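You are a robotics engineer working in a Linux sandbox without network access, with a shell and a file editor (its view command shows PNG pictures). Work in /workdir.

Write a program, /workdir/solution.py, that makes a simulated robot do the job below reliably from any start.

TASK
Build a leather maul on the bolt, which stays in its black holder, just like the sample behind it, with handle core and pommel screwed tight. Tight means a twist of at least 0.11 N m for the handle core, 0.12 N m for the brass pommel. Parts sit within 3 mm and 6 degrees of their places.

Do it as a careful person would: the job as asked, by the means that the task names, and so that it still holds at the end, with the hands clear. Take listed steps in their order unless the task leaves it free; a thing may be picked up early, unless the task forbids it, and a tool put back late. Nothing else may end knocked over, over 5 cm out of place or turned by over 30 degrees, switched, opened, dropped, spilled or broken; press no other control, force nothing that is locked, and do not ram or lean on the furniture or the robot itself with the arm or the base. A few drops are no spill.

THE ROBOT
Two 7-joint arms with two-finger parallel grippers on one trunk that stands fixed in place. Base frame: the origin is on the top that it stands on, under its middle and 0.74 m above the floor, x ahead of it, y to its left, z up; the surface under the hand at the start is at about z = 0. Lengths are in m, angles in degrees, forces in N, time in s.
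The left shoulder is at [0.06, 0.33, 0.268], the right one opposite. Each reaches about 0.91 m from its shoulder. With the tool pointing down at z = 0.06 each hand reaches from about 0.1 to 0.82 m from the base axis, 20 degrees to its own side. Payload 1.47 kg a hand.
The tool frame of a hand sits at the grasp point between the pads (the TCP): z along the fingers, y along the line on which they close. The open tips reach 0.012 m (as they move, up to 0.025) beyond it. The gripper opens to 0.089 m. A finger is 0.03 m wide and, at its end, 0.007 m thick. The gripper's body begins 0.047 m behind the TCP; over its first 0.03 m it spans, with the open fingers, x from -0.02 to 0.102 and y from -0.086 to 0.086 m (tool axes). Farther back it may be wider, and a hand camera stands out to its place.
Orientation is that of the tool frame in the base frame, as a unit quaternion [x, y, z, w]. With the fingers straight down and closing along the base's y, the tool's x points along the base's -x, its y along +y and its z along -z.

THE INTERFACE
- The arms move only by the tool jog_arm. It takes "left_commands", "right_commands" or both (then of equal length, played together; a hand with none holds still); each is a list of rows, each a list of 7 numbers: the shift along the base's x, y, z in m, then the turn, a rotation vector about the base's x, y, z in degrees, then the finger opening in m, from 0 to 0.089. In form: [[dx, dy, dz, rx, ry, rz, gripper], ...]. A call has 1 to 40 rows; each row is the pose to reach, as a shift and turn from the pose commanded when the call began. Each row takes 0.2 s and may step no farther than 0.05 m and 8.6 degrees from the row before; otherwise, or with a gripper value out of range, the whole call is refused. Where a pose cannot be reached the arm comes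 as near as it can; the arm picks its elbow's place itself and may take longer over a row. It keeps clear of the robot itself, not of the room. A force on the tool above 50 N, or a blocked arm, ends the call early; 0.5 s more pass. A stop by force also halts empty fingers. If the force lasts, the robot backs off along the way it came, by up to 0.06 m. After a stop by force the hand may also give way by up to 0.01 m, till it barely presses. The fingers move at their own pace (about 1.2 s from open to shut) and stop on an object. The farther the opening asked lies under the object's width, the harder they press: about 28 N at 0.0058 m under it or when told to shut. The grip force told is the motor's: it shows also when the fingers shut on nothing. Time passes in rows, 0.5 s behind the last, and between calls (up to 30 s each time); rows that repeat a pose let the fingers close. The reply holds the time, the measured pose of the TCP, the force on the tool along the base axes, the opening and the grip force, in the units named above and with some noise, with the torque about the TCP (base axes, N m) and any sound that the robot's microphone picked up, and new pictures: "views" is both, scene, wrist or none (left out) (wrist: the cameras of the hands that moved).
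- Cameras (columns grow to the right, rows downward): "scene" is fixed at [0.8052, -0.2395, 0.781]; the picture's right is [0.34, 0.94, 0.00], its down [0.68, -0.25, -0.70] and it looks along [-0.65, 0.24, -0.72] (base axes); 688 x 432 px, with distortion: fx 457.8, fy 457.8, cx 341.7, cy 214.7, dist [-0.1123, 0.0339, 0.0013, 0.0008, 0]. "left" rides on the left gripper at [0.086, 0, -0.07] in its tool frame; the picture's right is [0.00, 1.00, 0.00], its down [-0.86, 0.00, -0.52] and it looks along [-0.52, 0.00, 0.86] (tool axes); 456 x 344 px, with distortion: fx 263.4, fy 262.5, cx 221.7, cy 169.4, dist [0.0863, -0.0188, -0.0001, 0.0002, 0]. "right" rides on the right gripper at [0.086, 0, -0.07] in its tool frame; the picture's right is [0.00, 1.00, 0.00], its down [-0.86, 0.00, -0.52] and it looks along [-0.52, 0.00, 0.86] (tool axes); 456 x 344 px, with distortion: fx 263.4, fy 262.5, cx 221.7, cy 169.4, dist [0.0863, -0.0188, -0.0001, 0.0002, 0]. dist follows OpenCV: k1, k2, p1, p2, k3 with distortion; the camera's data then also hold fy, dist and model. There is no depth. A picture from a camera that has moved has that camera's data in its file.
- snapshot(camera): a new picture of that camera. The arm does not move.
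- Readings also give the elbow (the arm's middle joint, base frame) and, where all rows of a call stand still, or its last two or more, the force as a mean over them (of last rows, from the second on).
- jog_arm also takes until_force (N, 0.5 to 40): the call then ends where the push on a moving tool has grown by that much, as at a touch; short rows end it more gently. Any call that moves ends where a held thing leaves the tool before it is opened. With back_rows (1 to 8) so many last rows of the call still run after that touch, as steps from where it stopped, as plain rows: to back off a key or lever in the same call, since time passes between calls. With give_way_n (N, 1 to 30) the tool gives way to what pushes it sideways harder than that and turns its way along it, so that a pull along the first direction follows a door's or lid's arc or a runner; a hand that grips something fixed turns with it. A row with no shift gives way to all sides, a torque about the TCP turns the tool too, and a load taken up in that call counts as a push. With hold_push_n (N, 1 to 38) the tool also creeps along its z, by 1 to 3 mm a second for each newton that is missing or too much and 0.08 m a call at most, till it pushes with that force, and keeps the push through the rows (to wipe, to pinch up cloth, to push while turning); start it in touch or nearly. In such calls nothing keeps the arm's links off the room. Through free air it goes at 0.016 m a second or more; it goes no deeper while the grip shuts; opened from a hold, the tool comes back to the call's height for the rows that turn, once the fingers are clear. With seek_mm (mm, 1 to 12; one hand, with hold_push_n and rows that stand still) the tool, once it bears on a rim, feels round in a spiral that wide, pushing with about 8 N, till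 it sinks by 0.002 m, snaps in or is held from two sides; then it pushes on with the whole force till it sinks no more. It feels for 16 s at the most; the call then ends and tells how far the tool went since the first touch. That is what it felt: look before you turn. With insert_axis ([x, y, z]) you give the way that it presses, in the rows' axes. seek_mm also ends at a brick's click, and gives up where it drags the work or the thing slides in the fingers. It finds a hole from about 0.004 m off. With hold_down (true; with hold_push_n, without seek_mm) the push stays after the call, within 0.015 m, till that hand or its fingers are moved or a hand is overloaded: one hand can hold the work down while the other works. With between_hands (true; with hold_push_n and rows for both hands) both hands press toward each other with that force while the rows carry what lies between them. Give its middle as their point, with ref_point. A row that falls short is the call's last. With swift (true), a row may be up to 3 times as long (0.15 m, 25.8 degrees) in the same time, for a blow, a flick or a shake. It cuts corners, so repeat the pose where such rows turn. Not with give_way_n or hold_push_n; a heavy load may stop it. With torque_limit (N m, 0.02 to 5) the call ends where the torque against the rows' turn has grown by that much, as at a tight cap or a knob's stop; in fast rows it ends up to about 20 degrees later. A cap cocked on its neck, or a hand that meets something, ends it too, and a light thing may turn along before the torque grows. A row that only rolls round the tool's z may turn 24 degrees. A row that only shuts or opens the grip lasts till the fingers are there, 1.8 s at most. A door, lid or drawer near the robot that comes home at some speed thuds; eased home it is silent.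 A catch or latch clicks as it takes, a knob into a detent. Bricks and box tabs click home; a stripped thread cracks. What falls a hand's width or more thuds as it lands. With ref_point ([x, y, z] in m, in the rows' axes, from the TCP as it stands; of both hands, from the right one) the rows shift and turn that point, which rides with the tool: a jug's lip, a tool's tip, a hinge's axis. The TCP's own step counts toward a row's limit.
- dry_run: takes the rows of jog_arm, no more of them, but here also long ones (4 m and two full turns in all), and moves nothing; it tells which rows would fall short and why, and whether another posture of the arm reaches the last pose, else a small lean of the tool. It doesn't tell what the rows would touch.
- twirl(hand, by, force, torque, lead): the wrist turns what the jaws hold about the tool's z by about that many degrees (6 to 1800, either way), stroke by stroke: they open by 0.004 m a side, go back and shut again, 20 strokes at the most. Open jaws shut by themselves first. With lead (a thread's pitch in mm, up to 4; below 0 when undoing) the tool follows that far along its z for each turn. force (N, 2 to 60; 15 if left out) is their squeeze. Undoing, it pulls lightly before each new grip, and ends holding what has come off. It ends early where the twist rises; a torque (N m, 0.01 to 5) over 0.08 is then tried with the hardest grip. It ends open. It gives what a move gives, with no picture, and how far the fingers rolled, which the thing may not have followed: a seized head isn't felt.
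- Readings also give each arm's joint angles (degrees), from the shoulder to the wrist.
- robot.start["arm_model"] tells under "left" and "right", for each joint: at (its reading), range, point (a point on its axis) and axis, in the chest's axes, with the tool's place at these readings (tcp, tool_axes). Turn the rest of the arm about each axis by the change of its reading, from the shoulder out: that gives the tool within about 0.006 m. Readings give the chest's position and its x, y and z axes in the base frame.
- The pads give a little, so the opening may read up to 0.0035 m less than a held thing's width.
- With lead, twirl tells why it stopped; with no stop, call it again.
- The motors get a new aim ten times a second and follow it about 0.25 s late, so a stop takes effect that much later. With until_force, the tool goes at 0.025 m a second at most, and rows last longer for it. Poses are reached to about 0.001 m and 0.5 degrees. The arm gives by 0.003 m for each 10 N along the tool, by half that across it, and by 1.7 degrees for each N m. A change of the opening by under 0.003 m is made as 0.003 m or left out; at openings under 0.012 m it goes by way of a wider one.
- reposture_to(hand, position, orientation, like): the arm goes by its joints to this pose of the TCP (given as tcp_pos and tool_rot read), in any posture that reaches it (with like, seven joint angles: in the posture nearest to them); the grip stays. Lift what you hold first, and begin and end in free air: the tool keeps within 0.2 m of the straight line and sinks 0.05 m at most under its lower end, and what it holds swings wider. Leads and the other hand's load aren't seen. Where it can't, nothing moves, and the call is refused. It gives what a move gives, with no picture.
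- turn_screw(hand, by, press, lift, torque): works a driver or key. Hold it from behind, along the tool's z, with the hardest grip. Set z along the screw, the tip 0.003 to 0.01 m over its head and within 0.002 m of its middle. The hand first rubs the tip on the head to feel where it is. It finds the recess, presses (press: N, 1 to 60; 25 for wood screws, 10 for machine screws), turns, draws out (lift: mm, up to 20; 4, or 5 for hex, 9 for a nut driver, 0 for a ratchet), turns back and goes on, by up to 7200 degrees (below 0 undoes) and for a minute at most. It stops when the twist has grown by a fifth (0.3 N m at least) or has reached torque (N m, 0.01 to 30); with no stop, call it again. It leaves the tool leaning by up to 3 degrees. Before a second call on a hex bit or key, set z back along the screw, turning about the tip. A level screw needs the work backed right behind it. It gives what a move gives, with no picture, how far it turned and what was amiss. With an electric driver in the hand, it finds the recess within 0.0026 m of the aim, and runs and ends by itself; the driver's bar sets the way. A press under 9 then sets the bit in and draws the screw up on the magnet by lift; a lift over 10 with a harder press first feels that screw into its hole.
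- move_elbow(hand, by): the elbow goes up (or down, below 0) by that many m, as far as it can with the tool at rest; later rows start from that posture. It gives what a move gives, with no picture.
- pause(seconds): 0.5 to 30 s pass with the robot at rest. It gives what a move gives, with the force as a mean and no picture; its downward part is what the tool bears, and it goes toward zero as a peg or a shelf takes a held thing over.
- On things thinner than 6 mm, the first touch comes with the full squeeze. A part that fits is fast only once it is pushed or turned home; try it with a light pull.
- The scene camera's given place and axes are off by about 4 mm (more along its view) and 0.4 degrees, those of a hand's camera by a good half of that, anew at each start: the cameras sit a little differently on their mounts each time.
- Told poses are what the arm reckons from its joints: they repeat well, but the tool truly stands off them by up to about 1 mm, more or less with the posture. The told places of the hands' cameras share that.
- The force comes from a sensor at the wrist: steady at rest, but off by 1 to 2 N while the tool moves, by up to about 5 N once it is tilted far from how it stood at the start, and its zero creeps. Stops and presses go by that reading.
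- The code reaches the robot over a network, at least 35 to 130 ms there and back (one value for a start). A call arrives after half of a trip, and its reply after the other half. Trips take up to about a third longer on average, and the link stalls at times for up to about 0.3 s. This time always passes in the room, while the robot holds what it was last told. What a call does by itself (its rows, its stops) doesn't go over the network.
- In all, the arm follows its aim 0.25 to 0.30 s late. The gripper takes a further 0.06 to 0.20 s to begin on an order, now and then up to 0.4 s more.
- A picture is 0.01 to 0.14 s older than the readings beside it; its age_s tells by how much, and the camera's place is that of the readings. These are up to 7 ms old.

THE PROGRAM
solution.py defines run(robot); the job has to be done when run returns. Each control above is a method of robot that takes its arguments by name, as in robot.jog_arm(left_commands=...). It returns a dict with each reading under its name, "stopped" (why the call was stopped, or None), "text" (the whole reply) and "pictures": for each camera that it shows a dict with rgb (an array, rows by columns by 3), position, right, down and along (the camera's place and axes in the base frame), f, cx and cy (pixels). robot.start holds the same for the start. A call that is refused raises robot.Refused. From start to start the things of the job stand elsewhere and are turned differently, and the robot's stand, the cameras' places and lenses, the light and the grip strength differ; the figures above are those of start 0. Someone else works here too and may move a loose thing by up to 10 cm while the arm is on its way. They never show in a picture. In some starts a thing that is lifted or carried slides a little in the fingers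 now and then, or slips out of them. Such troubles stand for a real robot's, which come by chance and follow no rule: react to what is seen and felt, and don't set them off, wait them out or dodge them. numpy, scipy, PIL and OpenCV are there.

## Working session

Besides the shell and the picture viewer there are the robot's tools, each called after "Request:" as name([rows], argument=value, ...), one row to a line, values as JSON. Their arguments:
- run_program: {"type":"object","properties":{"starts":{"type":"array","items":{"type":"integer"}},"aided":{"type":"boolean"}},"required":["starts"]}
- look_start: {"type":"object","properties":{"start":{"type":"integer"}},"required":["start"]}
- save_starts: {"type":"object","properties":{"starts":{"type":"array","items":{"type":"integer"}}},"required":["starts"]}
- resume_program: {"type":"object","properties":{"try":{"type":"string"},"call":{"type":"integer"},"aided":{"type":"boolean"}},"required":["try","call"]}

Start 0 reads:
time_s: 0.0
left_tcp_pos: [0.4294, 0.1726, 0.2802]
left_tool_rot: [-0.002, 1.0, -0.001, 0.0]
left_wrist_force: [0.0, 0.0, 0.0]
left_ft_torque: [0.0, 0.0, 0.0]
left_finger_gap: 0.0888
left_gripper_force: 0.0
left_joint angles: [39.2, -15.2, -14.5, 123.6, -3.9, 71.2, -153.4]
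left_elbow: [0.0461, 0.3581, 0.564]
right_tcp_pos: [0.3991, -0.2346, 0.3154]
right_tool_rot: [0.0, 1.0, 0.0, 0.0]
right_wrist_force: [0.0, 0.0, 0.0]
right_ft_torque: [0.0, 0.0, 0.0]
right_finger_gap: 0.0888
right_gripper_force: 0.0
right_joint angles: [76.1, -38.7, -44.1, 125.0, -25.9, 85.4, -138.7]
right_elbow: [0.0591, -0.4881, 0.5199]
chest position: [0.0001, -0.0001, 0.268]
chest axes: [[1.0, 0.0004, 0.0], [-0.0004, 1.0, 0.0], [0.0, 0.0, 1.0]]
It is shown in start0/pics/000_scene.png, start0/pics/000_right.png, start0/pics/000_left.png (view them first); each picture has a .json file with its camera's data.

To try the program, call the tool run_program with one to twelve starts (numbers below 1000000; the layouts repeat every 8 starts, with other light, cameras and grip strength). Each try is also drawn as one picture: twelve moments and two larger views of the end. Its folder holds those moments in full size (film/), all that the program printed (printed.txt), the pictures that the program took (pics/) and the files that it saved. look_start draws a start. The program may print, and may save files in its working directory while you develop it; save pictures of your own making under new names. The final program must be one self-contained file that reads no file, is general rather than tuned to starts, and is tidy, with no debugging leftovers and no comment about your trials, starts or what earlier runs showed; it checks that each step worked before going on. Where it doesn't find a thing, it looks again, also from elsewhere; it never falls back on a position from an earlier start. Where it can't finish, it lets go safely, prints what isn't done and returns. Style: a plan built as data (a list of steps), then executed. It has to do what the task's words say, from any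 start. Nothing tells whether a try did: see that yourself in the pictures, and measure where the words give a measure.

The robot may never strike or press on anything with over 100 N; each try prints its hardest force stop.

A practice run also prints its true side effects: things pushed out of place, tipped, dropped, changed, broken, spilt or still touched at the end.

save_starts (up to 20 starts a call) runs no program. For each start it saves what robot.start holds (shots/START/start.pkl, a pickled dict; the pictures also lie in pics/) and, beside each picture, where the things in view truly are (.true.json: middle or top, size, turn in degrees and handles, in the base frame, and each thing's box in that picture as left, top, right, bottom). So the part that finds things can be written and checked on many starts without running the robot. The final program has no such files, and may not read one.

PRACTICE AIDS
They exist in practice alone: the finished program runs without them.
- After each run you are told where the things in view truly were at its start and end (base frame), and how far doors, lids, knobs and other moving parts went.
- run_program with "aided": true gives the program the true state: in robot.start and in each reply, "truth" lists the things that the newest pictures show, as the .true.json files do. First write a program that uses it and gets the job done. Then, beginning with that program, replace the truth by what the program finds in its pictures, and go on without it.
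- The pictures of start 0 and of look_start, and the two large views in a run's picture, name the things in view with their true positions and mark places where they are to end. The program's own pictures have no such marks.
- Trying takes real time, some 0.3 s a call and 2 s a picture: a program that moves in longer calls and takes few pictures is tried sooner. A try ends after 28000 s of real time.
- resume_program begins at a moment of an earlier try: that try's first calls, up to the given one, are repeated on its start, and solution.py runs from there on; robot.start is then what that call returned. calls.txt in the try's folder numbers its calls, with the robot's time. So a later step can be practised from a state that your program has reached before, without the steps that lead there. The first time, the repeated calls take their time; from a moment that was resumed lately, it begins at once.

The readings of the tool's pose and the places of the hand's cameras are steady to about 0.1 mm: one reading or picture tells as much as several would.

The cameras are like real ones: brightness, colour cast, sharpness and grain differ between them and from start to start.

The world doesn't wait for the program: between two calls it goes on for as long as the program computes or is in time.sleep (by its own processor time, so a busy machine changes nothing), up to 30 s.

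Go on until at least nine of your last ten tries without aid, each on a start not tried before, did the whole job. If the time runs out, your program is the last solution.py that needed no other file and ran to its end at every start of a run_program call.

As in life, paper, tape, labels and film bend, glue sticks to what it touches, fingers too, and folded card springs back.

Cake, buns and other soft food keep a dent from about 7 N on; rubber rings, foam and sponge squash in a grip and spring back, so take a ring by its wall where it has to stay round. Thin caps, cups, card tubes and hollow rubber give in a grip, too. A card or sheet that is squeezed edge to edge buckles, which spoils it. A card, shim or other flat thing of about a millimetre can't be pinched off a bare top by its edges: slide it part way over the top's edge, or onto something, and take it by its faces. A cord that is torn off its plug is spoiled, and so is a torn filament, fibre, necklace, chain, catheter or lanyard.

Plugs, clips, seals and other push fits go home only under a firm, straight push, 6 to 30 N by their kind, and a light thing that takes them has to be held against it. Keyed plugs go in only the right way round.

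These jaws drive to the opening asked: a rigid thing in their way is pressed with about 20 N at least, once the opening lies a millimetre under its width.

```bash
cd /workdir; ls -laR . | head -50; cat start0/pics/*.json; nproc; free -g; python3 -c "import cv2, scipy, numpy; print(cv2.__version__, scipy.__version__, numpy.__version__)"
```

```text
.:
total 16
drwxr-xr-x  4 agent agent 4096 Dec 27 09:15 .
drwxr-xr-x 22 root  root  4096 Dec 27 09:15 ..
drwxr-xr-x  2 agent agent 4096 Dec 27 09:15 pics
drwxr-xr-x  3 agent agent 4096 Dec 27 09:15 start0

./pics:
total 8
drwxr-xr-x 2 agent agent 4096 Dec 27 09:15 .
drwxr-xr-x 4 agent agent 4096 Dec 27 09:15 ..

./start0:
total 12
drwxr-xr-x 3 agent agent 4096 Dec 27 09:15 .
drwxr-xr-x 4 agent agent 4096 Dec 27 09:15 ..
drwxr-xr-x 2 agent agent 4096 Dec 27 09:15 pics

./start0/pics:
total 892
drwxr-xr-x 2 agent agent   4096 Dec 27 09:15 .
drwxr-xr-x 3 agent agent   4096 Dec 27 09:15 ..
-rw-r--r-- 1 agent agent    274 Jan  1  1970 000_left.json
-rw-r--r-- 1 agent agent 213679 Jan  1  1970 000_left.png
-rw-r--r-- 1 agent agent    275 Jan  1  1970 000_right.json
-rw-r--r-- 1 agent agent 229334 Jan  1  1970 000_right.png
-rw-r--r-- 1 agent agent    275 Jan  1  1970 000_scene.json
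-rw-r--r-- 1 agent agent 443048 Jan  1  1970 000_scene.png
{"position": [0.345, 0.1727, 0.3507], "right": [-0.0027, 1.0, -0.0013], "down": [0.8555, 0.0031, 0.5178], "along": [0.5178, 0.0003, -0.8556], "f": 263.4, "cx": 221.7, "cy": 169.4, "fy": 262.5, "dist": [0.0863, -0.0188, -0.0001, 0.0002, 0], "model": "radial", "age_s": 0.045}{"position": [0.3134, -0.2346, 0.3855], "right": [-0.0002, 1.0, 0.0001], "down": [0.8553, 0.0001, 0.5182], "along": [0.5182, 0.0003, -0.8553], "f": 263.4, "cx": 221.7, "cy": 169.4, "fy": 262.5, "dist": [0.0863, -0.0188, -0.0001, 0.0002, 0], "model": "radial", "age_s": 0.051}{"position": [0.8052, -0.2395, 0.781], "right": [0.3415, 0.9399, 0.0], "down": [0.6756, -0.2454, -0.6952], "along": [-0.6535, 0.2374, -0.7188], "f": 457.8, "cx": 341.7, "cy": 214.7, "fy": 457.8, "dist": [-0.1123, 0.0339, 0.0013, 0.0008, 0], "model": "radial", "age_s": 0.099}2
               total        used        free      shared  buff/cache   available
Mem:               3           0           3           0           0           3
Swap:              0           0           0
4.12.0 1.16.1 2.3.5
```

View /workdir/start0/pics/000_scene.png

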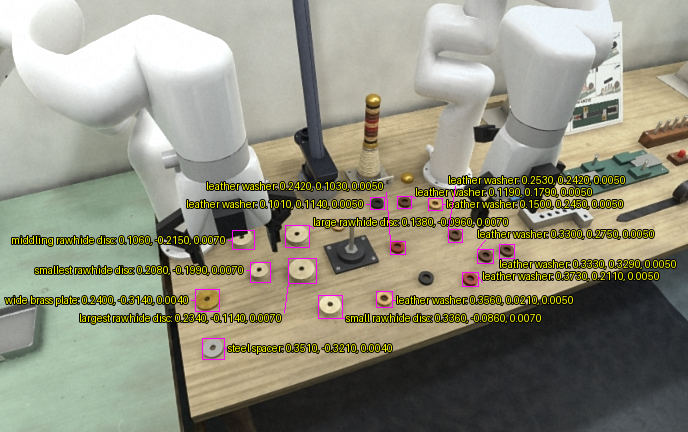

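View /workdir/start0/pics/000_right.png

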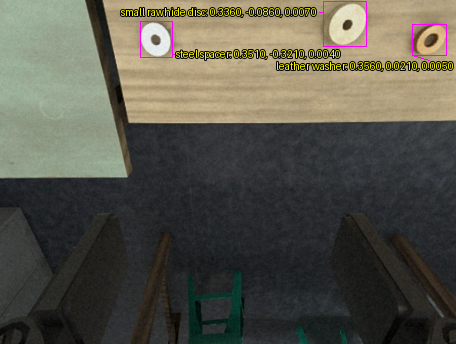

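View /workdir/start0/pics/000_left.png

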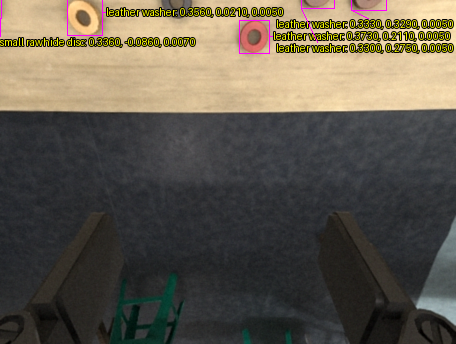

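Request:
save_starts(starts=[0,1,2,3,4,5,6,7,8,9,10,11,12,13,14,15])

```text
shots/0: start.pkl, pics/000_scene.true.json, pics/000_right.true.json, pics/000_left.true.json
shots/1: start.pkl, pics/000_scene.true.json, pics/000_right.true.json, pics/000_left.true.json
shots/2: start.pkl, pics/000_scene.true.json, pics/000_right.true.json, pics/000_left.true.json
shots/3: start.pkl, pics/000_scene.true.json, pics/000_right.true.json, pics/000_left.true.json
shots/4: start.pkl, pics/000_scene.true.json, pics/000_right.true.json, pics/000_left.true.json
shots/5: start.pkl, pics/000_scene.true.json, pics/000_right.true.json, pics/000_left.true.json
shots/6: start.pkl, pics/000_scene.true.json, pics/000_right.true.json, pics/000_left.true.json
shots/7: start.pkl, pics/000_scene.true.json, pics/000_right.true.json, pics/000_left.true.json
shots/8: start.pkl, pics/000_scene.true.json, pics/000_right.true.json, pics/000_left.true.json
shots/9: start.pkl, pics/000_scene.true.json, pics/000_right.true.json, pics/000_left.true.json
shots/10: start.pkl, pics/000_scene.true.json, pics/000_right.true.json, pics/000_left.true.json
shots/11: start.pkl, pics/000_scene.true.json, pics/000_right.true.json, pics/000_left.true.json
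shots/12: start.pkl, pics/000_scene.true.json, pics/000_right.true.json, pics/000_left.true.json
shots/13: start.pkl, pics/000_scene.true.json, pics/000_right.true.json, pics/000_left.true.json
shots/14: start.pkl, pics/000_scene.true.json, pics/000_right.true.json, pics/000_left.true.json
shots/15: start.pkl, pics/000_scene.true.json, pics/000_right.true.json, pics/000_left.true.json
```

Request:
look_start(start=1)

```text
time_s: 0.0
left_tcp_pos: [0.4399, 0.1433, 0.2816]
left_tool_rot: [0.0, 1.0, 0.0, 0.0]
left_wrist_force: [0.0, 0.0, 0.0]
left_ft_torque: [0.0, 0.0, 0.0]
left_finger_gap: 0.0888
left_gripper_force: 0.0
left_joint angles: [40.1, -10.8, -12.9, 119.3, -2.5, 71.2, -151.7]
left_elbow: [0.0641, 0.3418, 0.5651]
right_tcp_pos: [0.3458, -0.1824, 0.3451]
right_tool_rot: [-0.001, 1.0, -0.002, 0.0]
right_wrist_force: [0.0, 0.0, 0.0]
right_ft_torque: [0.0, 0.0, 0.0]
right_finger_gap: 0.0888
right_gripper_force: 0.1
right_joint angles: [61.4, -34.2, -24.2, 125.3, -13.5, 86.7, -138.2]
right_elbow: [0.019, -0.45, 0.5368]
chest position: [-0.0001, -0.0, 0.268]
chest axes: [[1.0, 0.0, 0.0], [0.0, 1.0, 0.0], [0.0, 0.0, 1.0]]
pictures: runs/002_start1/pics/000_scene.png, runs/002_start1/pics/000_right.png, runs/002_start1/pics/000_left.png
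```

```bash
cd /workdir; ls -R shots/0 runs; cat shots/0/pics/000_scene.true.json | python3 -m json.tool --compact | head -c 9000; python3 -c "
import pickle
d=pickle.load(open('shots/0/start.pkl','rb'))
for k,v in d.items():
    if k=='pictures':
        for c,p in v.items(): print(c,{a:(b if a!='rgb' else b.shape) for a,b in p.items()})
    else: print(k,':',v)
"
```

```text
runs:
002_start1

runs/002_start1:
pics

runs/002_start1/pics:
000_left.json
000_left.png
000_right.json
000_right.png
000_scene.json
000_scene.png

shots/0:
pics
start.pkl

shots/0/pics:
000_left.json
000_left.png
000_left.true.json
000_right.json
000_right.png
000_right.true.json
000_scene.json
000_scene.png
000_scene.true.json
{"time_s":0.0,"things":[{"name":"wide brass plate","centre":[0.24,-0.314,0.004],"size":[0.048,0.048,0.008],"yaw":92.0,"tilt":0,"foot_top_z":[0.0,0.008],"box":[195,289,219,311]},{"name":"largest rawhide disc","centre":[0.234,-0.114,0.007],"size":[0.058,0.058,0.014],"yaw":112.0,"tilt":0,"foot_top_z":[0.0,0.014],"box":[288,258,316,283]},{"name":"large rawhide disc","centre":[0.138,-0.096,0.007],"size":[0.054,0.054,0.014],"yaw":60.0,"tilt":0,"foot_top_z":[0.0,0.014],"box":[285,225,309,247]},{"name":"middling rawhide disc","centre":[0.106,-0.215,0.007],"size":[0.05,0.05,0.014],"yaw":57.0,"tilt":0,"foot_top_z":[0.0,0.014],"box":[232,230,254,249]},{"name":"small rawhide disc","centre":[0.336,-0.086,0.007],"size":[0.046,0.046,0.014],"yaw":126.0,"tilt":0,"foot_top_z":[0.0,0.014],"box":[318,295,342,318]},{"name":"smallest rawhide disc","centre":[0.208,-0.199,0.007],"size":[0.042,0.042,0.014],"yaw":72.0,"tilt":0,"foot_top_z":[0.0,0.014],"box":[250,262,270,282]},{"name":"steel spacer","centre":[0.351,-0.321,0.004],"size":[0.038,0.038,0.008],"yaw":129.0,"tilt":0,"foot_top_z":[0.0,0.008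],"box":[202,338,224,359]},{"name":"leather washer","centre":[0.101,0.114,0.005],"size":[0.032,0.032,0.01],"yaw":100.0,"tilt":0,"foot_top_z":[0.0,0.01],"box":[370,197,384,209]},{"name":"leather washer","centre":[0.356,0.021,0.005],"size":[0.032,0.032,0.01],"yaw":120.0,"tilt":0,"foot_top_z":[0.0,0.01],"box":[376,291,392,307]},{"name":"leather washer","centre":[0.119,0.179,0.005],"size":[0.032,0.032,0.01],"yaw":95.0,"tilt":0,"foot_top_z":[0.0,0.01],"box":[397,196,411,208]},{"name":"leather washer","centre":[0.333,0.329,0.005],"size":[0.032,0.032,0.01],"yaw":92.0,"tilt":0,"foot_top_z":[0.0,0.01],"box":[499,244,514,258]},{"name":"leather washer","centre":[0.242,0.103,0.005],"size":[0.032,0.032,0.01],"yaw":126.0,"tilt":0,"foot_top_z":[0.0,0.01],"box":[390,241,405,254]},{"name":"leather washer","centre":[0.15,0.245,0.005],"size":[0.032,0.032,0.01],"yaw":68.0,"tilt":0,"foot_top_z":[0.0,0.01],"box":[428,198,442,210]},{"name":"leather washer","centre":[0.373,0.211,0.005],"size":[0.032,0.032,0.01],"yaw":88.0,"tilt":0,"foot_top_z":[0.0,0.01],"box":[462,272,478,286]},{"name":"leather washer","centre":[0.33,0.275,0.005],"size":[0.032,0.032,0.01],"yaw":105.0,"tilt":0,"foot_top_z":[0.0,0.01],"box":[477,249,493,263]},{"name":"leather washer","centre":[0.253,0.242,0.005],"size":[0.032,0.032,0.01],"yaw":110.0,"tilt":0,"foot_top_z":[0.0,0.01],"box":[448,229,462,242]}]}
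stopped : None
text : time_s: 0.0
left_tcp_pos: [0.4294, 0.1726, 0.2802]
left_tool_rot: [-0.002, 1.0, -0.001, 0.0]
left_wrist_force: [0.0, 0.0, 0.0]
left_ft_torque: [0.0, 0.0, 0.0]
left_finger_gap: 0.0888
left_gripper_force: 0.0
left_joint angles: [39.2, -15.2, -14.5, 123.6, -3.9, 71.2, -153.4]
left_elbow: [0.0461, 0.3581, 0.564]
right_tcp_pos: [0.3991, -0.2346, 0.3154]
right_tool_rot: [0.0, 1.0, 0.0, 0.0]
right_wrist_force: [0.0, 0.0, 0.0]
right_ft_torque: [0.0, 0.0, 0.0]
right_finger_gap: 0.0888
right_gripper_force: 0.0
right_joint angles: [76.1, -38.7, -44.1, 125.0, -25.9, 85.4, -138.7]
right_elbow: [0.0591, -0.4881, 0.5199]
chest position: [0.0001, -0.0001, 0.268]
chest axes: [[1.0, 0.0004, 0.0], [-0.0004, 1.0, 0.0], [0.0, 0.0, 1.0]]
time_s : 0.0
left_tcp_pos : [0.4294, 0.1726, 0.2802]
left_tool_rot : [-0.002, 1.0, -0.001, 0.0]
left_wrist_force : [0.0, 0.0, 0.0]
left_ft_torque : [0.0, 0.0, 0.0]
left_finger_gap : 0.0888
left_gripper_force : 0.0
left_joint angles : [39.2, -15.2, -14.5, 123.6, -3.9, 71.2, -153.4]
left_elbow : [0.0461, 0.3581, 0.564]
right_tcp_pos : [0.3991, -0.2346, 0.3154]
right_tool_rot : [0.0, 1.0, 0.0, 0.0]
right_wrist_force : [0.0, 0.0, 0.0]
right_ft_torque : [0.0, 0.0, 0.0]
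right_finger_gap : 0.0888
right_gripper_force : 0.0
right_joint angles : [76.1, -38.7, -44.1, 125.0, -25.9, 85.4, -138.7]
right_elbow : [0.0591, -0.4881, 0.5199]
chest position : [0.0001, -0.0001, 0.268]
chest axes : [[1.0, 0.0004, 0.0], [-0.0004, 1.0, 0.0], [0.0, 0.0, 1.0]]
scene {'position': array([ 0.8052, -0.2395,  0.781 ]), 'right': array([0.3415, 0.9399, 0.    ]), 'down': array([ 0.6756, -0.2454, -0.6952]), 'along': array([-0.6535,  0.2374, -0.7188]), 'f': 457.8, 'cx': 341.7, 'cy': 214.7, 'fy': 457.8, 'dist': array([-0.1123,  0.0339,  0.0013,  0.0008,  0.    ]), 'model': 'radial', 'age_s': 0.099, 'rgb': (432, 688, 3)}
right {'position': array([ 0.3134, -0.2346,  0.3855]), 'right': array([-2.e-04,  1.e+00,  1.e-04]), 'down': array([8.553e-01, 1.000e-04, 5.182e-01]), 'along': array([ 5.182e-01,  3.000e-04, -8.553e-01]), 'f': 263.4, 'cx': 221.7, 'cy': 169.4, 'fy': 262.5, 'dist': array([ 0.0863, -0.0188, -0.0001,  0.0002,  0.    ]), 'model': 'radial', 'age_s': 0.051, 'rgb': (344, 456, 3)}
left {'position': array([0.345 , 0.1727, 0.3507]), 'right': array([-0.0027,  1.    , -0.0013]), 'down': array([0.8555, 0.0031, 0.5178]), 'along': array([ 5.178e-01,  3.000e-04, -8.556e-01]), 'f': 263.4, 'cx': 221.7, 'cy': 169.4, 'fy': 262.5, 'dist': array([ 0.0863, -0.0188, -0.0001,  0.0002,  0.    ]), 'model': 'radial', 'age_s': 0.045, 'rgb': (344, 456, 3)}
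arm_model : {'left': {'at': [39.2, -15.24, -14.45, 123.58, -3.88, 71.21, -153.38], 'range': [[-175.0, 175.0], [-116.0, 118.0], [-175.0, 175.0], [-3.0, 181.0], [-175.0, 175.0], [-95.0, 178.0], [-175.0, 175.0]], 'point': [[0.06, 0.33, 0.0], [0.06, 0.33, 0.0], [0.0003, 0.3787, 0.2827], [0.0466, 0.3578, 0.2961], [0.3614, 0.2067, 0.2592], [0.3614, 0.2067, 0.2592], [0.4294, 0.1727, 0.1623]], 'axis': [[0.0, 0.0, -1.0], [0.6321, 0.7749, 0.0], [0.2038, -0.1662, -0.9648], [0.4255, 0.9026, -0.0656], [-0.8473, 0.4228, 0.3215], [0.446, 0.895, -0.0016], [0.0001, 0.0018, 1.0]], 'slides': [False, False, False, False, False, False, False], 'tcp': [0.4294, 0.1724, 0.0125], 'tool_axes': [[-1.0, -0.0022, 0.0001], [-0.0022, 1.0, -0.0018], [-0.0001, -0.0018, -1.0]]}, 'right': {'at': [76.1, -38.73, -44.06, 125.04, -25.92, 85.41, -138.7], 'range': [[-175.0, 175.0], [-116.0, 118.0], [-175.0, 175.0], [-3.0, 181.0], [-175.0, 175.0], [-95.0, 178.0], [-175.0, 175.0]], 'point': [[0.06, -0.33, 0.0], [0.06, -0.33, 0.0], [0.016, -0.5079, 0.2286], [0.0585, -0.4881, 0.2522], [0.3416, -0.2847, 0.2944], [0.3416, -0.2847, 0.2944], [0.3988, -0.2346, 0.1974]], 'axis': [[0.0, 0.0, 1.0], [-0.9707, 0.2403, 0.0], [-0.1503, -0.6073, 0.7801], [-0.5672, 0.6993, 0.4351], [0.7493, 0.6575, -0.0798], [-0.6596, 0.7516, -0.0008], [0.0007, -0.0005, -1.0]], 'slides': [False, False, False, False, False, False, False], 'tcp': [0.3989, -0.2347, 0.0476], 'tool_axes': [[-1.0, 0.0004, -0.0007], [0.0004, 1.0, -0.0005], [0.0007, -0.0005, -1.0]]}}
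```

View /workdir/runs/002_start1/pics/000_scene.png

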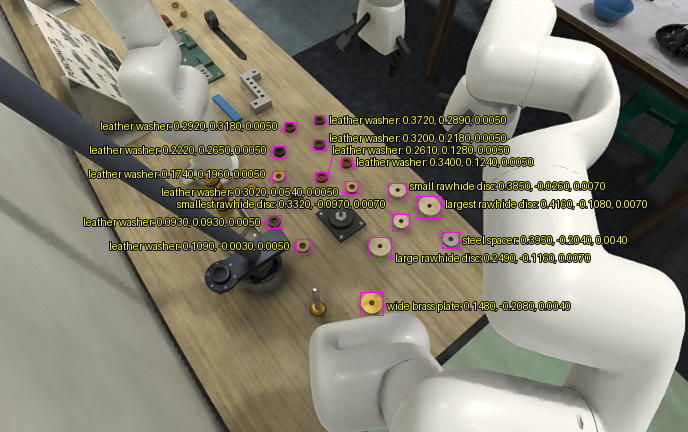

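```bash
cd /workdir; python3 -c "
import json,pickle
for s in range(16):
    d=pickle.load(open(f'shots/{s}/start.pkl','rb'))
    p=d['pictures']['scene']
    print('---',s,p['position'],p['along'],p['f'],p['rgb'].shape, d['left_tcp_pos'],d['right_tcp_pos'], d['chest position'])
    seen={}
    for c in ['scene','left','right']:
        for t in json.load(open(f'shots/{s}/pics/000_{c}.true.json'))['things']:
            seen[(t['name'],tuple(t['centre']))]=t
    if s<9:
      for t in seen.values():
        print('   ',{k:v for k,v in t.items() if k!='box'})
" | sed "s/'//g" | cut -c1-200
```

```text
--- 0 [ 0.8052 -0.2395  0.781 ] [-0.6535  0.2374 -0.7188] 457.8 (432, 688, 3) [0.4294, 0.1726, 0.2802] [0.3991, -0.2346, 0.3154] [0.0001, -0.0001, 0.268]
    {name: wide brass plate, centre: [0.24, -0.314, 0.004], size: [0.048, 0.048, 0.008], yaw: 92.0, tilt: 0, foot_top_z: [0.0, 0.008]}
    {name: largest rawhide disc, centre: [0.234, -0.114, 0.007], size: [0.058, 0.058, 0.014], yaw: 112.0, tilt: 0, foot_top_z: [0.0, 0.014]}
    {name: large rawhide disc, centre: [0.138, -0.096, 0.007], size: [0.054, 0.054, 0.014], yaw: 60.0, tilt: 0, foot_top_z: [0.0, 0.014]}
    {name: middling rawhide disc, centre: [0.106, -0.215, 0.007], size: [0.05, 0.05, 0.014], yaw: 57.0, tilt: 0, foot_top_z: [0.0, 0.014]}
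    {name: small rawhide disc, centre: [0.336, -0.086, 0.007], size: [0.046, 0.046, 0.014], yaw: 126.0, tilt: 0, foot_top_z: [0.0, 0.014]}
    {name: smallest rawhide disc, centre: [0.208, -0.199, 0.007], size: [0.042, 0.042, 0.014], yaw: 72.0, tilt: 0, foot_top_z: [0.0, 0.014]}
    {name: steel spacer, centre: [0.351, -0.321, 0.004], size: [0.038, 0.038, 0.008], yaw: 129.0, tilt: 0, foot_top_z: [0.0, 0.008]}
    {name: leather washer, centre: [0.101, 0.114, 0.005], size: [0.032, 0.032, 0.01], yaw: 100.0, tilt: 0, foot_top_z: [0.0, 0.01]}
    {name: leather washer, centre: [0.356, 0.021, 0.005], size: [0.032, 0.032, 0.01], yaw: 120.0, tilt: 0, foot_top_z: [0.0, 0.01]}
    {name: leather washer, centre: [0.119, 0.179, 0.005], size: [0.032, 0.032, 0.01], yaw: 95.0, tilt: 0, foot_top_z: [0.0, 0.01]}
    {name: leather washer, centre: [0.333, 0.329, 0.005], size: [0.032, 0.032, 0.01], yaw: 92.0, tilt: 0, foot_top_z: [0.0, 0.01]}
    {name: leather washer, centre: [0.242, 0.103, 0.005], size: [0.032, 0.032, 0.01], yaw: 126.0, tilt: 0, foot_top_z: [0.0, 0.01]}
    {name: leather washer, centre: [0.15, 0.245, 0.005], size: [0.032, 0.032, 0.01], yaw: 68.0, tilt: 0, foot_top_z: [0.0, 0.01]}
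    {name: leather washer, centre: [0.373, 0.211, 0.005], size: [0.032, 0.032, 0.01], yaw: 88.0, tilt: 0, foot_top_z: [0.0, 0.01]}
    {name: leather washer, centre: [0.33, 0.275, 0.005], size: [0.032, 0.032, 0.01], yaw: 105.0, tilt: 0, foot_top_z: [0.0, 0.01]}
    {name: leather washer, centre: [0.253, 0.242, 0.005], size: [0.032, 0.032, 0.01], yaw: 110.0, tilt: 0, foot_top_z: [0.0, 0.01]}
--- 1 [-0.0738 -0.3986  0.8933] [ 0.3087  0.3943 -0.8656] 418.7 (432, 688, 3) [0.4399, 0.1433, 0.2816] [0.3458, -0.1824, 0.3451] [-0.0001, -0.0, 0.268]
    {name: wide brass plate, centre: [0.148, -0.208, 0.004], size: [0.048, 0.048, 0.008], yaw: 121.0, tilt: 0, foot_top_z: [0.0, 0.008]}
    {name: largest rawhide disc, centre: [0.416, -0.108, 0.007], size: [0.058, 0.058, 0.014], yaw: 84.0, tilt: 0, foot_top_z: [0.0, 0.014]}
    {name: large rawhide disc, centre: [0.249, -0.116, 0.007], size: [0.054, 0.054, 0.014], yaw: 92.0, tilt: 0, foot_top_z: [0.0, 0.014]}
    {name: small rawhide disc, centre: [0.385, -0.026, 0.007], size: [0.046, 0.046, 0.014], yaw: 69.0, tilt: 0, foot_top_z: [0.0, 0.014]}
    {name: smallest rawhide disc, centre: [0.332, -0.097, 0.007], size: [0.042, 0.042, 0.014], yaw: 97.0, tilt: 0, foot_top_z: [0.0, 0.014]}
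    {name: steel spacer, centre: [0.395, -0.204, 0.004], size: [0.038, 0.038, 0.008], yaw: 112.0, tilt: 0, foot_top_z: [0.0, 0.008]}
    {name: leather washer, centre: [0.222, 0.265, 0.005], size: [0.032, 0.032, 0.01], yaw: 88.0, tilt: 0, foot_top_z: [0.0, 0.01]}
    {name: leather washer, centre: [0.302, 0.054, 0.005], size: [0.032, 0.032, 0.01], yaw: 122.0, tilt: 0, foot_top_z: [0.0, 0.01]}
    {name: leather washer, centre: [0.093, 0.093, 0.005], size: [0.032, 0.032, 0.01], yaw: 70.0, tilt: 0, foot_top_z: [0.0, 0.01]}
    {name: leather washer, centre: [0.372, 0.289, 0.005], size: [0.032, 0.032, 0.01], yaw: 65.0, tilt: 0, foot_top_z: [0.0, 0.01]}
    {name: leather washer, centre: [0.261, 0.128, 0.005], size: [0.032, 0.032, 0.01], yaw: 85.0, tilt: 0, foot_top_z: [0.0, 0.01]}
    {name: leather washer, centre: [0.174, 0.196, 0.005], size: [0.032, 0.032, 0.01], yaw: 95.0, tilt: 0, foot_top_z: [0.0, 0.01]}
    {name: leather washer, centre: [0.34, 0.124, 0.005], size: [0.032, 0.032, 0.01], yaw: 61.0, tilt: 0, foot_top_z: [0.0, 0.01]}
    {name: leather washer, centre: [0.292, 0.318, 0.005], size: [0.032, 0.032, 0.01], yaw: 88.0, tilt: 0, foot_top_z: [0.0, 0.01]}
    {name: leather washer, centre: [0.32, 0.218, 0.005], size: [0.032, 0.032, 0.01], yaw: 68.0, tilt: 0, foot_top_z: [0.0, 0.01]}
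    {name: leather washer, centre: [0.109, -0.003, 0.005], size: [0.032, 0.032, 0.01], yaw: 65.0, tilt: 0, foot_top_z: [0.0, 0.01]}
--- 2 [ 0.392  -0.7125  0.635 ] [-0.217   0.7552 -0.6185] 420.9 (432, 688, 3) [0.3483, 0.179, 0.3715] [0.438, -0.1494, 0.2884] [-0.0001, -0.0, 0.268]
    {name: wide brass plate, centre: [0.261, -0.299, 0.004], size: [0.048, 0.048, 0.008], yaw: 87.0, tilt: 0, foot_top_z: [0.0, 0.008]}
    {name: largest rawhide disc, centre: [0.412, -0.109, 0.007], size: [0.058, 0.058, 0.014], yaw: 92.0, tilt: 0, foot_top_z: [0.0, 0.014]}
    {name: large rawhide disc, centre: [0.1, -0.007, 0.007], size: [0.054, 0.054, 0.014], yaw: 101.0, tilt: 0, foot_top_z: [0.0, 0.014]}
    {name: middling rawhide disc, centre: [0.138, -0.213, 0.007], size: [0.05, 0.05, 0.014], yaw: 75.0, tilt: 0, foot_top_z: [0.0, 0.014]}
    {name: small rawhide disc, centre: [0.29, -0.117, 0.007], size: [0.046, 0.046, 0.014], yaw: 81.0, tilt: 0, foot_top_z: [0.0, 0.014]}
    {name: smallest rawhide disc, centre: [0.275, -0.188, 0.007], size: [0.042, 0.042, 0.014], yaw: 89.0, tilt: 0, foot_top_z: [0.0, 0.014]}
    {name: steel spacer, centre: [0.33, -0.299, 0.004], size: [0.038, 0.038, 0.008], yaw: 121.0, tilt: 0, foot_top_z: [0.0, 0.008]}
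    {name: leather washer, centre: [0.241, 0.242, 0.005], size: [0.032, 0.032, 0.01], yaw: 90.0, tilt: 0, foot_top_z: [0.0, 0.01]}
    {name: leather washer, centre: [0.361, 0.069, 0.005], size: [0.032, 0.032, 0.01], yaw: 64.0, tilt: 0, foot_top_z: [0.0, 0.01]}
    {name: leather washer, centre: [0.107, 0.083, 0.005], size: [0.032, 0.032, 0.01], yaw: 63.0, tilt: 0, foot_top_z: [0.0, 0.01]}
    {name: leather washer, centre: [0.26, 0.373, 0.005], size: [0.032, 0.032, 0.01], yaw: 59.0, tilt: 0, foot_top_z: [0.0, 0.01]}
    {name: leather washer, centre: [0.223, 0.095, 0.005], size: [0.032, 0.032, 0.01], yaw: 100.0, tilt: 0, foot_top_z: [0.0, 0.01]}
    {name: leather washer, centre: [0.183, 0.304, 0.005], size: [0.032, 0.032, 0.01], yaw: 100.0, tilt: 0, foot_top_z: [0.0, 0.01]}
    {name: leather washer, centre: [0.419, 0.175, 0.005], size: [0.032, 0.032, 0.01], yaw: 89.0, tilt: 0, foot_top_z: [0.0, 0.01]}
    {name: leather washer, centre: [0.326, 0.315, 0.005], size: [0.032, 0.032, 0.01], yaw: 98.0, tilt: 0, foot_top_z: [0.0, 0.01]}
    {name: leather washer, centre: [0.299, 0.101, 0.005], size: [0.032, 0.032, 0.01], yaw: 88.0, tilt: 0, foot_top_z: [0.0, 0.01]}
--- 3 [1.0277 0.478  1.4708] [-0.4907 -0.2961 -0.8195] 523.8 (432, 688, 3) [0.3775, 0.1067, 0.3305] [0.4027, -0.2279, 0.3184] [0.0, -0.0, 0.2681]
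    {name: wide brass plate, centre: [0.215, -0.314, 0.004], size: [0.048, 0.048, 0.008], yaw: 96.0, tilt: 0, foot_top_z: [0.0, 0.008]}
    {name: largest rawhide disc, centre: [0.32, -0.258, 0.007], size: [0.058, 0.058, 0.014], yaw: 118.0, tilt: 0, foot_top_z: [0.0, 0.014]}
    {name: middling rawhide disc, centre: [0.125, -0.232, 0.007], size: [0.05, 0.05, 0.014], yaw: 115.0, tilt: 0, foot_top_z: [0.0, 0.014]}
    {name: small rawhide disc, centre: [0.353, -0.141, 0.007], size: [0.046, 0.046, 0.014], yaw: 96.0, tilt: 0, foot_top_z: [0.0, 0.014]}
    {name: smallest rawhide disc, centre: [0.216, -0.129, 0.007], size: [0.042, 0.042, 0.014], yaw: 116.0, tilt: 0, foot_top_z: [0.0, 0.014]}
    {name: steel spacer, centre: [0.417, -0.186, 0.004], size: [0.038, 0.038, 0.008], yaw: 92.0, tilt: 0, foot_top_z: [0.0, 0.008]}
    {name: leather washer, centre: [0.37, 0.166, 0.005], size: [0.032, 0.032, 0.01], yaw: 51.0, tilt: 0, foot_top_z: [0.0, 0.01]}
    {name: leather washer, centre: [0.372, 0.016, 0.005], size: [0.032, 0.032, 0.01], yaw: 105.0, tilt: 0, foot_top_z: [0.0, 0.01]}
    {name: leather washer, centre: [0.162, 0.202, 0.005], size: [0.032, 0.032, 0.01], yaw: 102.0, tilt: 0, foot_top_z: [0.0, 0.01]}
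    {name: leather washer, centre: [0.179, 0.307, 0.005], size: [0.032, 0.032, 0.01], yaw: 61.0, tilt: 0, foot_top_z: [0.0, 0.01]}
    {name: leather washer, centre: [0.221, 0.095, 0.005], size: [0.032, 0.032, 0.01], yaw: 127.0, tilt: 0, foot_top_z: [0.0, 0.01]}
    {name: leather washer, centre: [0.077, 0.192, 0.005], size: [0.032, 0.032, 0.01], yaw: 106.0, tilt: 0, foot_top_z: [0.0, 0.01]}
    {name: leather washer, centre: [0.294, 0.285, 0.005], size: [0.032, 0.032, 0.01], yaw: 126.0, tilt: 0, foot_top_z: [0.0, 0.01]}
    {name: leather washer, centre: [0.362, 0.3, 0.005], size: [0.032, 0.032, 0.01], yaw: 125.0, tilt: 0, foot_top_z: [0.0, 0.01]}
    {name: leather washer, centre: [0.417, 0.075, 0.005], size: [0.032, 0.032, 0.01], yaw: 59.0, tilt: 0, foot_top_z: [0.0, 0.01]}
    {name: leather washer, centre: [0.109, 0.131, 0.005], size: [0.032, 0.032, 0.01], yaw: 80.0, tilt: 0, foot_top_z: [0.0, 0.01]}
--- 4 [ 0.9703 -0.1224  1.1389] [-0.6164  0.1134 -0.7792] 523.8 (432, 688, 3) [0.3606, 0.1529, 0.3519] [0.3786, -0.1002, 0.3478] [-0.0001, 0.0, 0.2679]
    {name: wide brass plate, centre: [0.123, -0.227, 0.004], size: [0.048, 0.048, 0.008], yaw: 89.0, tilt: 0, foot_top_z: [0.0, 0.008]}
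    {name: largest rawhide disc, centre: [0.244, -0.123, 0.007], size: [0.058, 0.058, 0.014], yaw: 78.0, tilt: 0, foot_top_z: [0.0, 0.014]}
    {name: large rawhide disc, centre: [0.123, -0.046, 0.007], size: [0.054, 0.054, 0.014], yaw: 65.0, tilt: 0, foot_top_z: [0.0, 0.014]}
    {name: middling rawhide disc, centre: [0.198, -0.293, 0.007], size: [0.05, 0.05, 0.014], yaw: 66.0, tilt: 0, foot_top_z: [0.0, 0.014]}
    {name: small rawhide disc, centre: [0.327, -0.05, 0.007], size: [0.046, 0.046, 0.014], yaw: 85.0, tilt: 0, foot_top_z: [0.0, 0.014]}
    {name: smallest rawhide disc, centre: [0.3, -0.237, 0.007], size: [0.042, 0.042, 0.014], yaw: 85.0, tilt: 0, foot_top_z: [0.0, 0.014]}
    {name: steel spacer, centre: [0.331, -0.322, 0.004], size: [0.038, 0.038, 0.008], yaw: 125.0, tilt: 0, foot_top_z: [0.0, 0.008]}
    {name: leather washer, centre: [0.104, 0.119, 0.005], size: [0.032, 0.032, 0.01], yaw: 116.0, tilt: 0, foot_top_z: [0.0, 0.01]}
    {name: leather washer, centre: [0.294, 0.055, 0.005], size: [0.032, 0.032, 0.01], yaw: 123.0, tilt: 0, foot_top_z: [0.0, 0.01]}
    {name: leather washer, centre: [0.126, 0.194, 0.005], size: [0.032, 0.032, 0.01], yaw: 105.0, tilt: 0, foot_top_z: [0.0, 0.01]}
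    {name: leather washer, centre: [0.317, 0.354, 0.005], size: [0.032, 0.032, 0.01], yaw: 99.0, tilt: 0, foot_top_z: [0.0, 0.01]}
    {name: leather washer, centre: [0.256, 0.114, 0.005], size: [0.032, 0.032, 0.01], yaw: 100.0, tilt: 0, foot_top_z: [0.0, 0.01]}
    {name: leather washer, centre: [0.197, 0.243, 0.005], size: [0.032, 0.032, 0.01], yaw: 78.0, tilt: 0, foot_top_z: [0.0, 0.01]}
    {name: leather washer, centre: [0.4, 0.238, 0.005], size: [0.032, 0.032, 0.01], yaw: 82.0, tilt: 0, foot_top_z: [0.0, 0.01]}
    {name: leather washer, centre: [0.334, 0.292, 0.005], size: [0.032, 0.032, 0.01], yaw: 90.0, tilt: 0, foot_top_z: [0.0, 0.01]}
    {name: leather washer, centre: [0.357, 0.159, 0.005], size: [0.032, 0.032, 0.01], yaw: 67.0, tilt: 0, foot_top_z: [0.0, 0.01]}
--- 5 [0.9926 0.1644 1.1795] [-0.5822 -0.1386 -0.8012] 523.8 (432, 688, 3) [0.357, 0.1615, 0.3794] [0.3568, -0.1606, 0.3565] [0.0001, -0.0001, 0.2681]
    {name: wide brass plate, centre: [0.309, -0.315, 0.004], size: [0.048, 0.048, 0.008], yaw: 90.0, tilt: 0, foot_top_z: [0.0, 0.008]}
    {name: largest rawhide disc, centre: [0.285, -0.132, 0.007], size: [0.058, 0.058, 0.014], yaw: 65.0, tilt: 0, foot_top_z: [0.0, 0.014]}
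    {name: large rawhide disc, centre: [0.189, -0.068, 0.007], size: [0.054, 0.054, 0.014], yaw: 110.0, tilt: 0, foot_top_z: [0.0, 0.014]}
    {name: middling rawhide disc, centre: [0.136, -0.176, 0.007], size: [0.05, 0.05, 0.014], yaw: 86.0, tilt: 0, foot_top_z: [0.0, 0.014]}
    {name: small rawhide disc, centre: [0.463, -0.036, 0.007], size: [0.046, 0.046, 0.014], yaw: 113.0, tilt: 0, foot_top_z: [0.0, 0.014]}
    {name: smallest rawhide disc, centre: [0.397, -0.201, 0.007], size: [0.042, 0.042, 0.014], yaw: 55.0, tilt: 0, foot_top_z: [0.0, 0.014]}
    {name: steel spacer, centre: [0.402, -0.333, 0.004], size: [0.038, 0.038, 0.008], yaw: 99.0, tilt: 0, foot_top_z: [0.0, 0.008]}
    {name: leather washer, centre: [0.154, 0.248, 0.005], size: [0.032, 0.032, 0.01], yaw: 99.0, tilt: 0, foot_top_z: [0.0, 0.01]}
    {name: leather washer, centre: [0.372, 0.094, 0.005], size: [0.032, 0.032, 0.01], yaw: 119.0, tilt: 0, foot_top_z: [0.0, 0.01]}
    {name: leather washer, centre: [0.153, 0.117, 0.005], size: [0.032, 0.032, 0.01], yaw: 103.0, tilt: 0, foot_top_z: [0.0, 0.01]}
    {name: leather washer, centre: [0.422, 0.264, 0.005], size: [0.032, 0.032, 0.01], yaw: 77.0, tilt: 0, foot_top_z: [0.0, 0.01]}
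    {name: leather washer, centre: [0.276, 0.109, 0.005], size: [0.032, 0.032, 0.01], yaw: 99.0, tilt: 0, foot_top_z: [0.0, 0.01]}
    {name: leather washer, centre: [0.26, 0.246, 0.005], size: [0.032, 0.032, 0.01], yaw: 75.0, tilt: 0, foot_top_z: [0.0, 0.01]}
    {name: leather washer, centre: [0.324, 0.243, 0.005], size: [0.032, 0.032, 0.01], yaw: 84.0, tilt: 0, foot_top_z: [0.0, 0.01]}
    {name: leather washer, centre: [0.264, 0.33, 0.005], size: [0.032, 0.032, 0.01], yaw: 104.0, tilt: 0, foot_top_z: [0.0, 0.01]}
    {name: leather washer, centre: [0.409, 0.172, 0.005], size: [0.032, 0.032, 0.01], yaw: 90.0, tilt: 0, foot_top_z: [0.0, 0.01]}
--- 6 [ 0.6447 -0.5518  0.629 ] [-0.4833  0.6148 -0.6232] 433.4 (432, 688, 3) [0.347, 0.1812, 0.3473] [0.38, -0.0933, 0.3114] [-0.0001, 0.0001, 0.2679]
    {name: wide brass plate, centre: [0.152, -0.214, 0.004], size: [0.048, 0.048, 0.008], yaw: 87.0, tilt: 0, foot_top_z: [0.0, 0.008]}
    {name: largest rawhide disc, centre: [0.236, -0.132, 0.007], size: [0.058, 0.058, 0.014], yaw: 85.0, tilt: 0, foot_top_z: [0.0, 0.014]}
    {name: large rawhide disc, centre: [0.073, -0.113, 0.007], size: [0.054, 0.054, 0.014], yaw: 77.0, tilt: 0, foot_top_z: [0.0, 0.014]}
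    {name: middling rawhide disc, centre: [0.224, -0.278, 0.007], size: [0.05, 0.05, 0.014], yaw: 89.0, tilt: 0, foot_top_z: [0.0, 0.014]}
    {name: small rawhide disc, centre: [0.335, -0.149, 0.007], size: [0.046, 0.046, 0.014], yaw: 68.0, tilt: 0, foot_top_z: [0.0, 0.014]}
    {name: smallest rawhide disc, centre: [0.262, -0.211, 0.007], size: [0.042, 0.042, 0.014], yaw: 86.0, tilt: 0, foot_top_z: [0.0, 0.014]}
    {name: steel spacer, centre: [0.324, -0.283, 0.004], size: [0.038, 0.038, 0.008], yaw: 86.0, tilt: 0, foot_top_z: [0.0, 0.008]}
    {name: leather washer, centre: [0.216, 0.238, 0.005], size: [0.032, 0.032, 0.01], yaw: 89.0, tilt: 0, foot_top_z: [0.0, 0.01]}
    {name: leather washer, centre: [0.346, 0.127, 0.005], size: [0.032, 0.032, 0.01], yaw: 114.0, tilt: 0, foot_top_z: [0.0, 0.01]}
    {name: leather washer, centre: [0.146, 0.182, 0.005], size: [0.032, 0.032, 0.01], yaw: 91.0, tilt: 0, foot_top_z: [0.0, 0.01]}
    {name: leather washer, centre: [0.357, 0.327, 0.005], size: [0.032, 0.032, 0.01], yaw: 126.0, tilt: 0, foot_top_z: [0.0, 0.01]}
    {name: leather washer, centre: [0.255, 0.114, 0.005], size: [0.032, 0.032, 0.01], yaw: 87.0, tilt: 0, foot_top_z: [0.0, 0.01]}
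    {name: leather washer, centre: [0.077, 0.228, 0.005], size: [0.032, 0.032, 0.01], yaw: 78.0, tilt: 0, foot_top_z: [0.0, 0.01]}
    {name: leather washer, centre: [0.325, 0.266, 0.005], size: [0.032, 0.032, 0.01], yaw: 96.0, tilt: 0, foot_top_z: [0.0, 0.01]}
    {name: leather washer, centre: [0.193, 0.31, 0.005], size: [0.032, 0.032, 0.01], yaw: 78.0, tilt: 0, foot_top_z: [0.0, 0.01]}
    {name: leather washer, centre: [0.345, 0.208, 0.005], size: [0.032, 0.032, 0.01], yaw: 68.0, tilt: 0, foot_top_z: [0.0, 0.01]}
--- 7 [ 0.7228 -0.4851  0.6668] [-0.5348  0.5298 -0.6582] 444.6 (432, 688, 3) [0.3383, 0.1965, 0.3644] [0.378, -0.1036, 0.3785] [-0.0, 0.0001, 0.268]
    {name: wide brass plate, centre: [0.198, -0.22, 0.004], size: [0.048, 0.048, 0.008], yaw: 88.0, tilt: 0, foot_top_z: [0.0, 0.008]}
    {name: largest rawhide disc, centre: [0.4, -0.22, 0.007], size: [0.058, 0.058, 0.014], yaw: 98.0, tilt: 0, foot_top_z: [0.0, 0.014]}
    {name: large rawhide disc, centre: [0.128, 0.004, 0.007], size: [0.054, 0.054, 0.014], yaw: 93.0, tilt: 0, foot_top_z: [0.0, 0.014]}
    {name: middling rawhide disc, centre: [0.12, -0.253, 0.007], size: [0.05, 0.05, 0.014], yaw: 95.0, tilt: 0, foot_top_z: [0.0, 0.014]}
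    {name: small rawhide disc, centre: [0.43, -0.009, 0.007], size: [0.046, 0.046, 0.014], yaw: 54.0, tilt: 0, foot_top_z: [0.0, 0.014]}
    {name: smallest rawhide disc, centre: [0.26, -0.128, 0.007], size: [0.042, 0.042, 0.014], yaw: 63.0, tilt: 0, foot_top_z: [0.0, 0.014]}
    {name: steel spacer, centre: [0.298, -0.283, 0.004], size: [0.038, 0.038, 0.008], yaw: 103.0, tilt: 0, foot_top_z: [0.0, 0.008]}
    {name: leather washer, centre: [0.162, 0.207, 0.005], size: [0.032, 0.032, 0.01], yaw: 67.0, tilt: 0, foot_top_z: [0.0, 0.01]}
    {name: leather washer, centre: [0.379, 0.113, 0.005], size: [0.032, 0.032, 0.01], yaw: 124.0, tilt: 0, foot_top_z: [0.0, 0.01]}
    {name: leather washer, centre: [0.27, 0.243, 0.005], size: [0.032, 0.032, 0.01], yaw: 64.0, tilt: 0, foot_top_z: [0.0, 0.01]}
    {name: leather washer, centre: [0.383, 0.317, 0.005], size: [0.032, 0.032, 0.01], yaw: 107.0, tilt: 0, foot_top_z: [0.0, 0.01]}
    {name: leather washer, centre: [0.199, 0.071, 0.005], size: [0.032, 0.032, 0.01], yaw: 65.0, tilt: 0, foot_top_z: [0.0, 0.01]}
    {name: leather washer, centre: [0.206, 0.272, 0.005], size: [0.032, 0.032, 0.01], yaw: 63.0, tilt: 0, foot_top_z: [0.0, 0.01]}
    {name: leather washer, centre: [0.415, 0.256, 0.005], size: [0.032, 0.032, 0.01], yaw: 70.0, tilt: 0, foot_top_z: [0.0, 0.01]}
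    {name: leather washer, centre: [0.302, 0.356, 0.005], size: [0.032, 0.032, 0.01], yaw: 95.0, tilt: 0, foot_top_z: [0.0, 0.01]}
    {name: leather washer, centre: [0.47, 0.137, 0.005], size: [0.032, 0.032, 0.01], yaw: 59.0, tilt: 0, foot_top_z: [0.0, 0.01]}
--- 8 [1.1146 0.2167 0.9692] [-0.7293 -0.1944 -0.6561] 523.8 (432, 688, 3) [0.3735, 0.1175, 0.2954] [0.39, -0.2494, 0.3278] [-0.0001, 0.0, 0.268]
    {name: wide brass plate, centre: [0.24, -0.314, 0.004], size: [0.048, 0.048, 0.008], yaw: 92.0, tilt: 0, foot_top_z: [0.0, 0.008]}
    {name: largest rawhide disc, centre: [0.234, -0.114, 0.007], size: [0.058, 0.058, 0.014], yaw: 112.0, tilt: 0, foot_top_z: [0.0, 0.014]}
    {name: large rawhide disc, centre: [0.138, -0.096, 0.007], size: [0.054, 0.054, 0.014], yaw: 60.0, tilt: 0, foot_top_z: [0.0, 0.014]}
    {name: middling rawhide disc, centre: [0.106, -0.215, 0.007], size: [0.05, 0.05, 0.014], yaw: 57.0, tilt: 0, foot_top_z: [0.0, 0.014]}
    {name: small rawhide disc, centre: [0.336, -0.086, 0.007], size: [0.046, 0.046, 0.014], yaw: 126.0, tilt: 0, foot_top_z: [0.0, 0.014]}
    {name: smallest rawhide disc, centre: [0.208, -0.199, 0.007], size: [0.042, 0.042, 0.014], yaw: 72.0, tilt: 0, foot_top_z: [0.0, 0.014]}
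    {name: steel spacer, centre: [0.351, -0.321, 0.004], size: [0.038, 0.038, 0.008], yaw: 129.0, tilt: 0, foot_top_z: [0.0, 0.008]}
    {name: leather washer, centre: [0.101, 0.114, 0.005], size: [0.032, 0.032, 0.01], yaw: 100.0, tilt: 0, foot_top_z: [0.0, 0.01]}
    {name: leather washer, centre: [0.356, 0.021, 0.005], size: [0.032, 0.032, 0.01], yaw: 120.0, tilt: 0, foot_top_z: [0.0, 0.01]}
    {name: leather washer, centre: [0.119, 0.179, 0.005], size: [0.032, 0.032, 0.01], yaw: 95.0, tilt: 0, foot_top_z: [0.0, 0.01]}
    {name: leather washer, centre: [0.333, 0.329, 0.005], size: [0.032, 0.032, 0.01], yaw: 92.0, tilt: 0, foot_top_z: [0.0, 0.01]}
    {name: leather washer, centre: [0.242, 0.103, 0.005], size: [0.032, 0.032, 0.01], yaw: 126.0, tilt: 0, foot_top_z: [0.0, 0.01]}
    {name: leather washer, centre: [0.15, 0.245, 0.005], size: [0.032, 0.032, 0.01], yaw: 68.0, tilt: 0, foot_top_z: [0.0, 0.01]}
    {name: leather washer, centre: [0.373, 0.211, 0.005], size: [0.032, 0.032, 0.01], yaw: 88.0, tilt: 0, foot_top_z: [0.0, 0.01]}
    {name: leather washer, centre: [0.33, 0.275, 0.005], size: [0.032, 0.032, 0.01], yaw: 105.0, tilt: 0, foot_top_z: [0.0, 0.01]}
    {name: leather washer, centre: [0.253, 0.242, 0.005], size: [0.032, 0.032, 0.01], yaw: 110.0, tilt: 0, foot_top_z: [0.0, 0.01]}
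--- 9 [0.4731 0.6492 0.708 ] [-0.3276 -0.6525 -0.6834] 433.3 (432, 688, 3) [0.3555, 0.165, 0.3558] [0.3704, -0.1273, 0.3737] [-0.0001, -0.0001, 0.2681]
--- 10 [0.8727 0.1442 0.7423] [-0.7329 -0.1407 -0.6657] 477.0 (432, 688, 3) [0.3905, 0.2483, 0.2961] [0.3786, -0.0989, 0.381] [-0.0001, 0.0001, 0.268]
--- 11 [ 0.7046 -0.4759  0.6739] [-0.5614  0.5063 -0.6546] 441.6 (432, 688, 3) [0.3804, 0.0966, 0.3638] [0.3471, -0.1825, 0.3482] [-0.0001, 0.0002, 0.2679]
--- 12 [ 1.1262 -0.4054  0.8674] [-0.7195  0.3357 -0.6079] 523.8 (432, 688, 3) [0.3472, 0.1807, 0.3295] [0.3663, -0.1395, 0.3307] [-0.0, -0.0002, 0.2678]
--- 13 [1.0551 0.035  1.1423] [-0.6337 -0.0412 -0.7724] 523.8 (432, 688, 3) [0.3466, 0.1822, 0.3454] [0.3652, -0.1424, 0.3087] [-0.0001, 0.0001, 0.2681]
--- 14 [ 0.3758 -0.6889  0.658 ] [-0.212   0.7365 -0.6424] 432.0 (432, 688, 3) [0.3602, 0.1538, 0.3707] [0.4269, -0.1788, 0.2971] [-0.0001, -0.0001, 0.2681]
--- 15 [1.0475 0.4676 0.9634] [-0.6447 -0.364  -0.6722] 523.8 (432, 688, 3) [0.3853, 0.2555, 0.3015] [0.4453, -0.1268, 0.2749] [-0.0, -0.0001, 0.268]
```

```bash
cd /workdir; mkdir -p tmp; python3 -c "
import cv2,numpy as np
for k in range(2):
    ims=[cv2.imread(f'shots/{s}/pics/000_scene.png') for s in range(4*k,4*k+4)]
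    ims=[cv2.resize(i,(1032,648),interpolation=cv2.INTER_CUBIC) for i in ims]
    cv2.imwrite(f'tmp/m{k}.png',np.vstack([np.hstack(ims[:2]),np.hstack(ims[2:])]))
"
```

```text
(no output)
```

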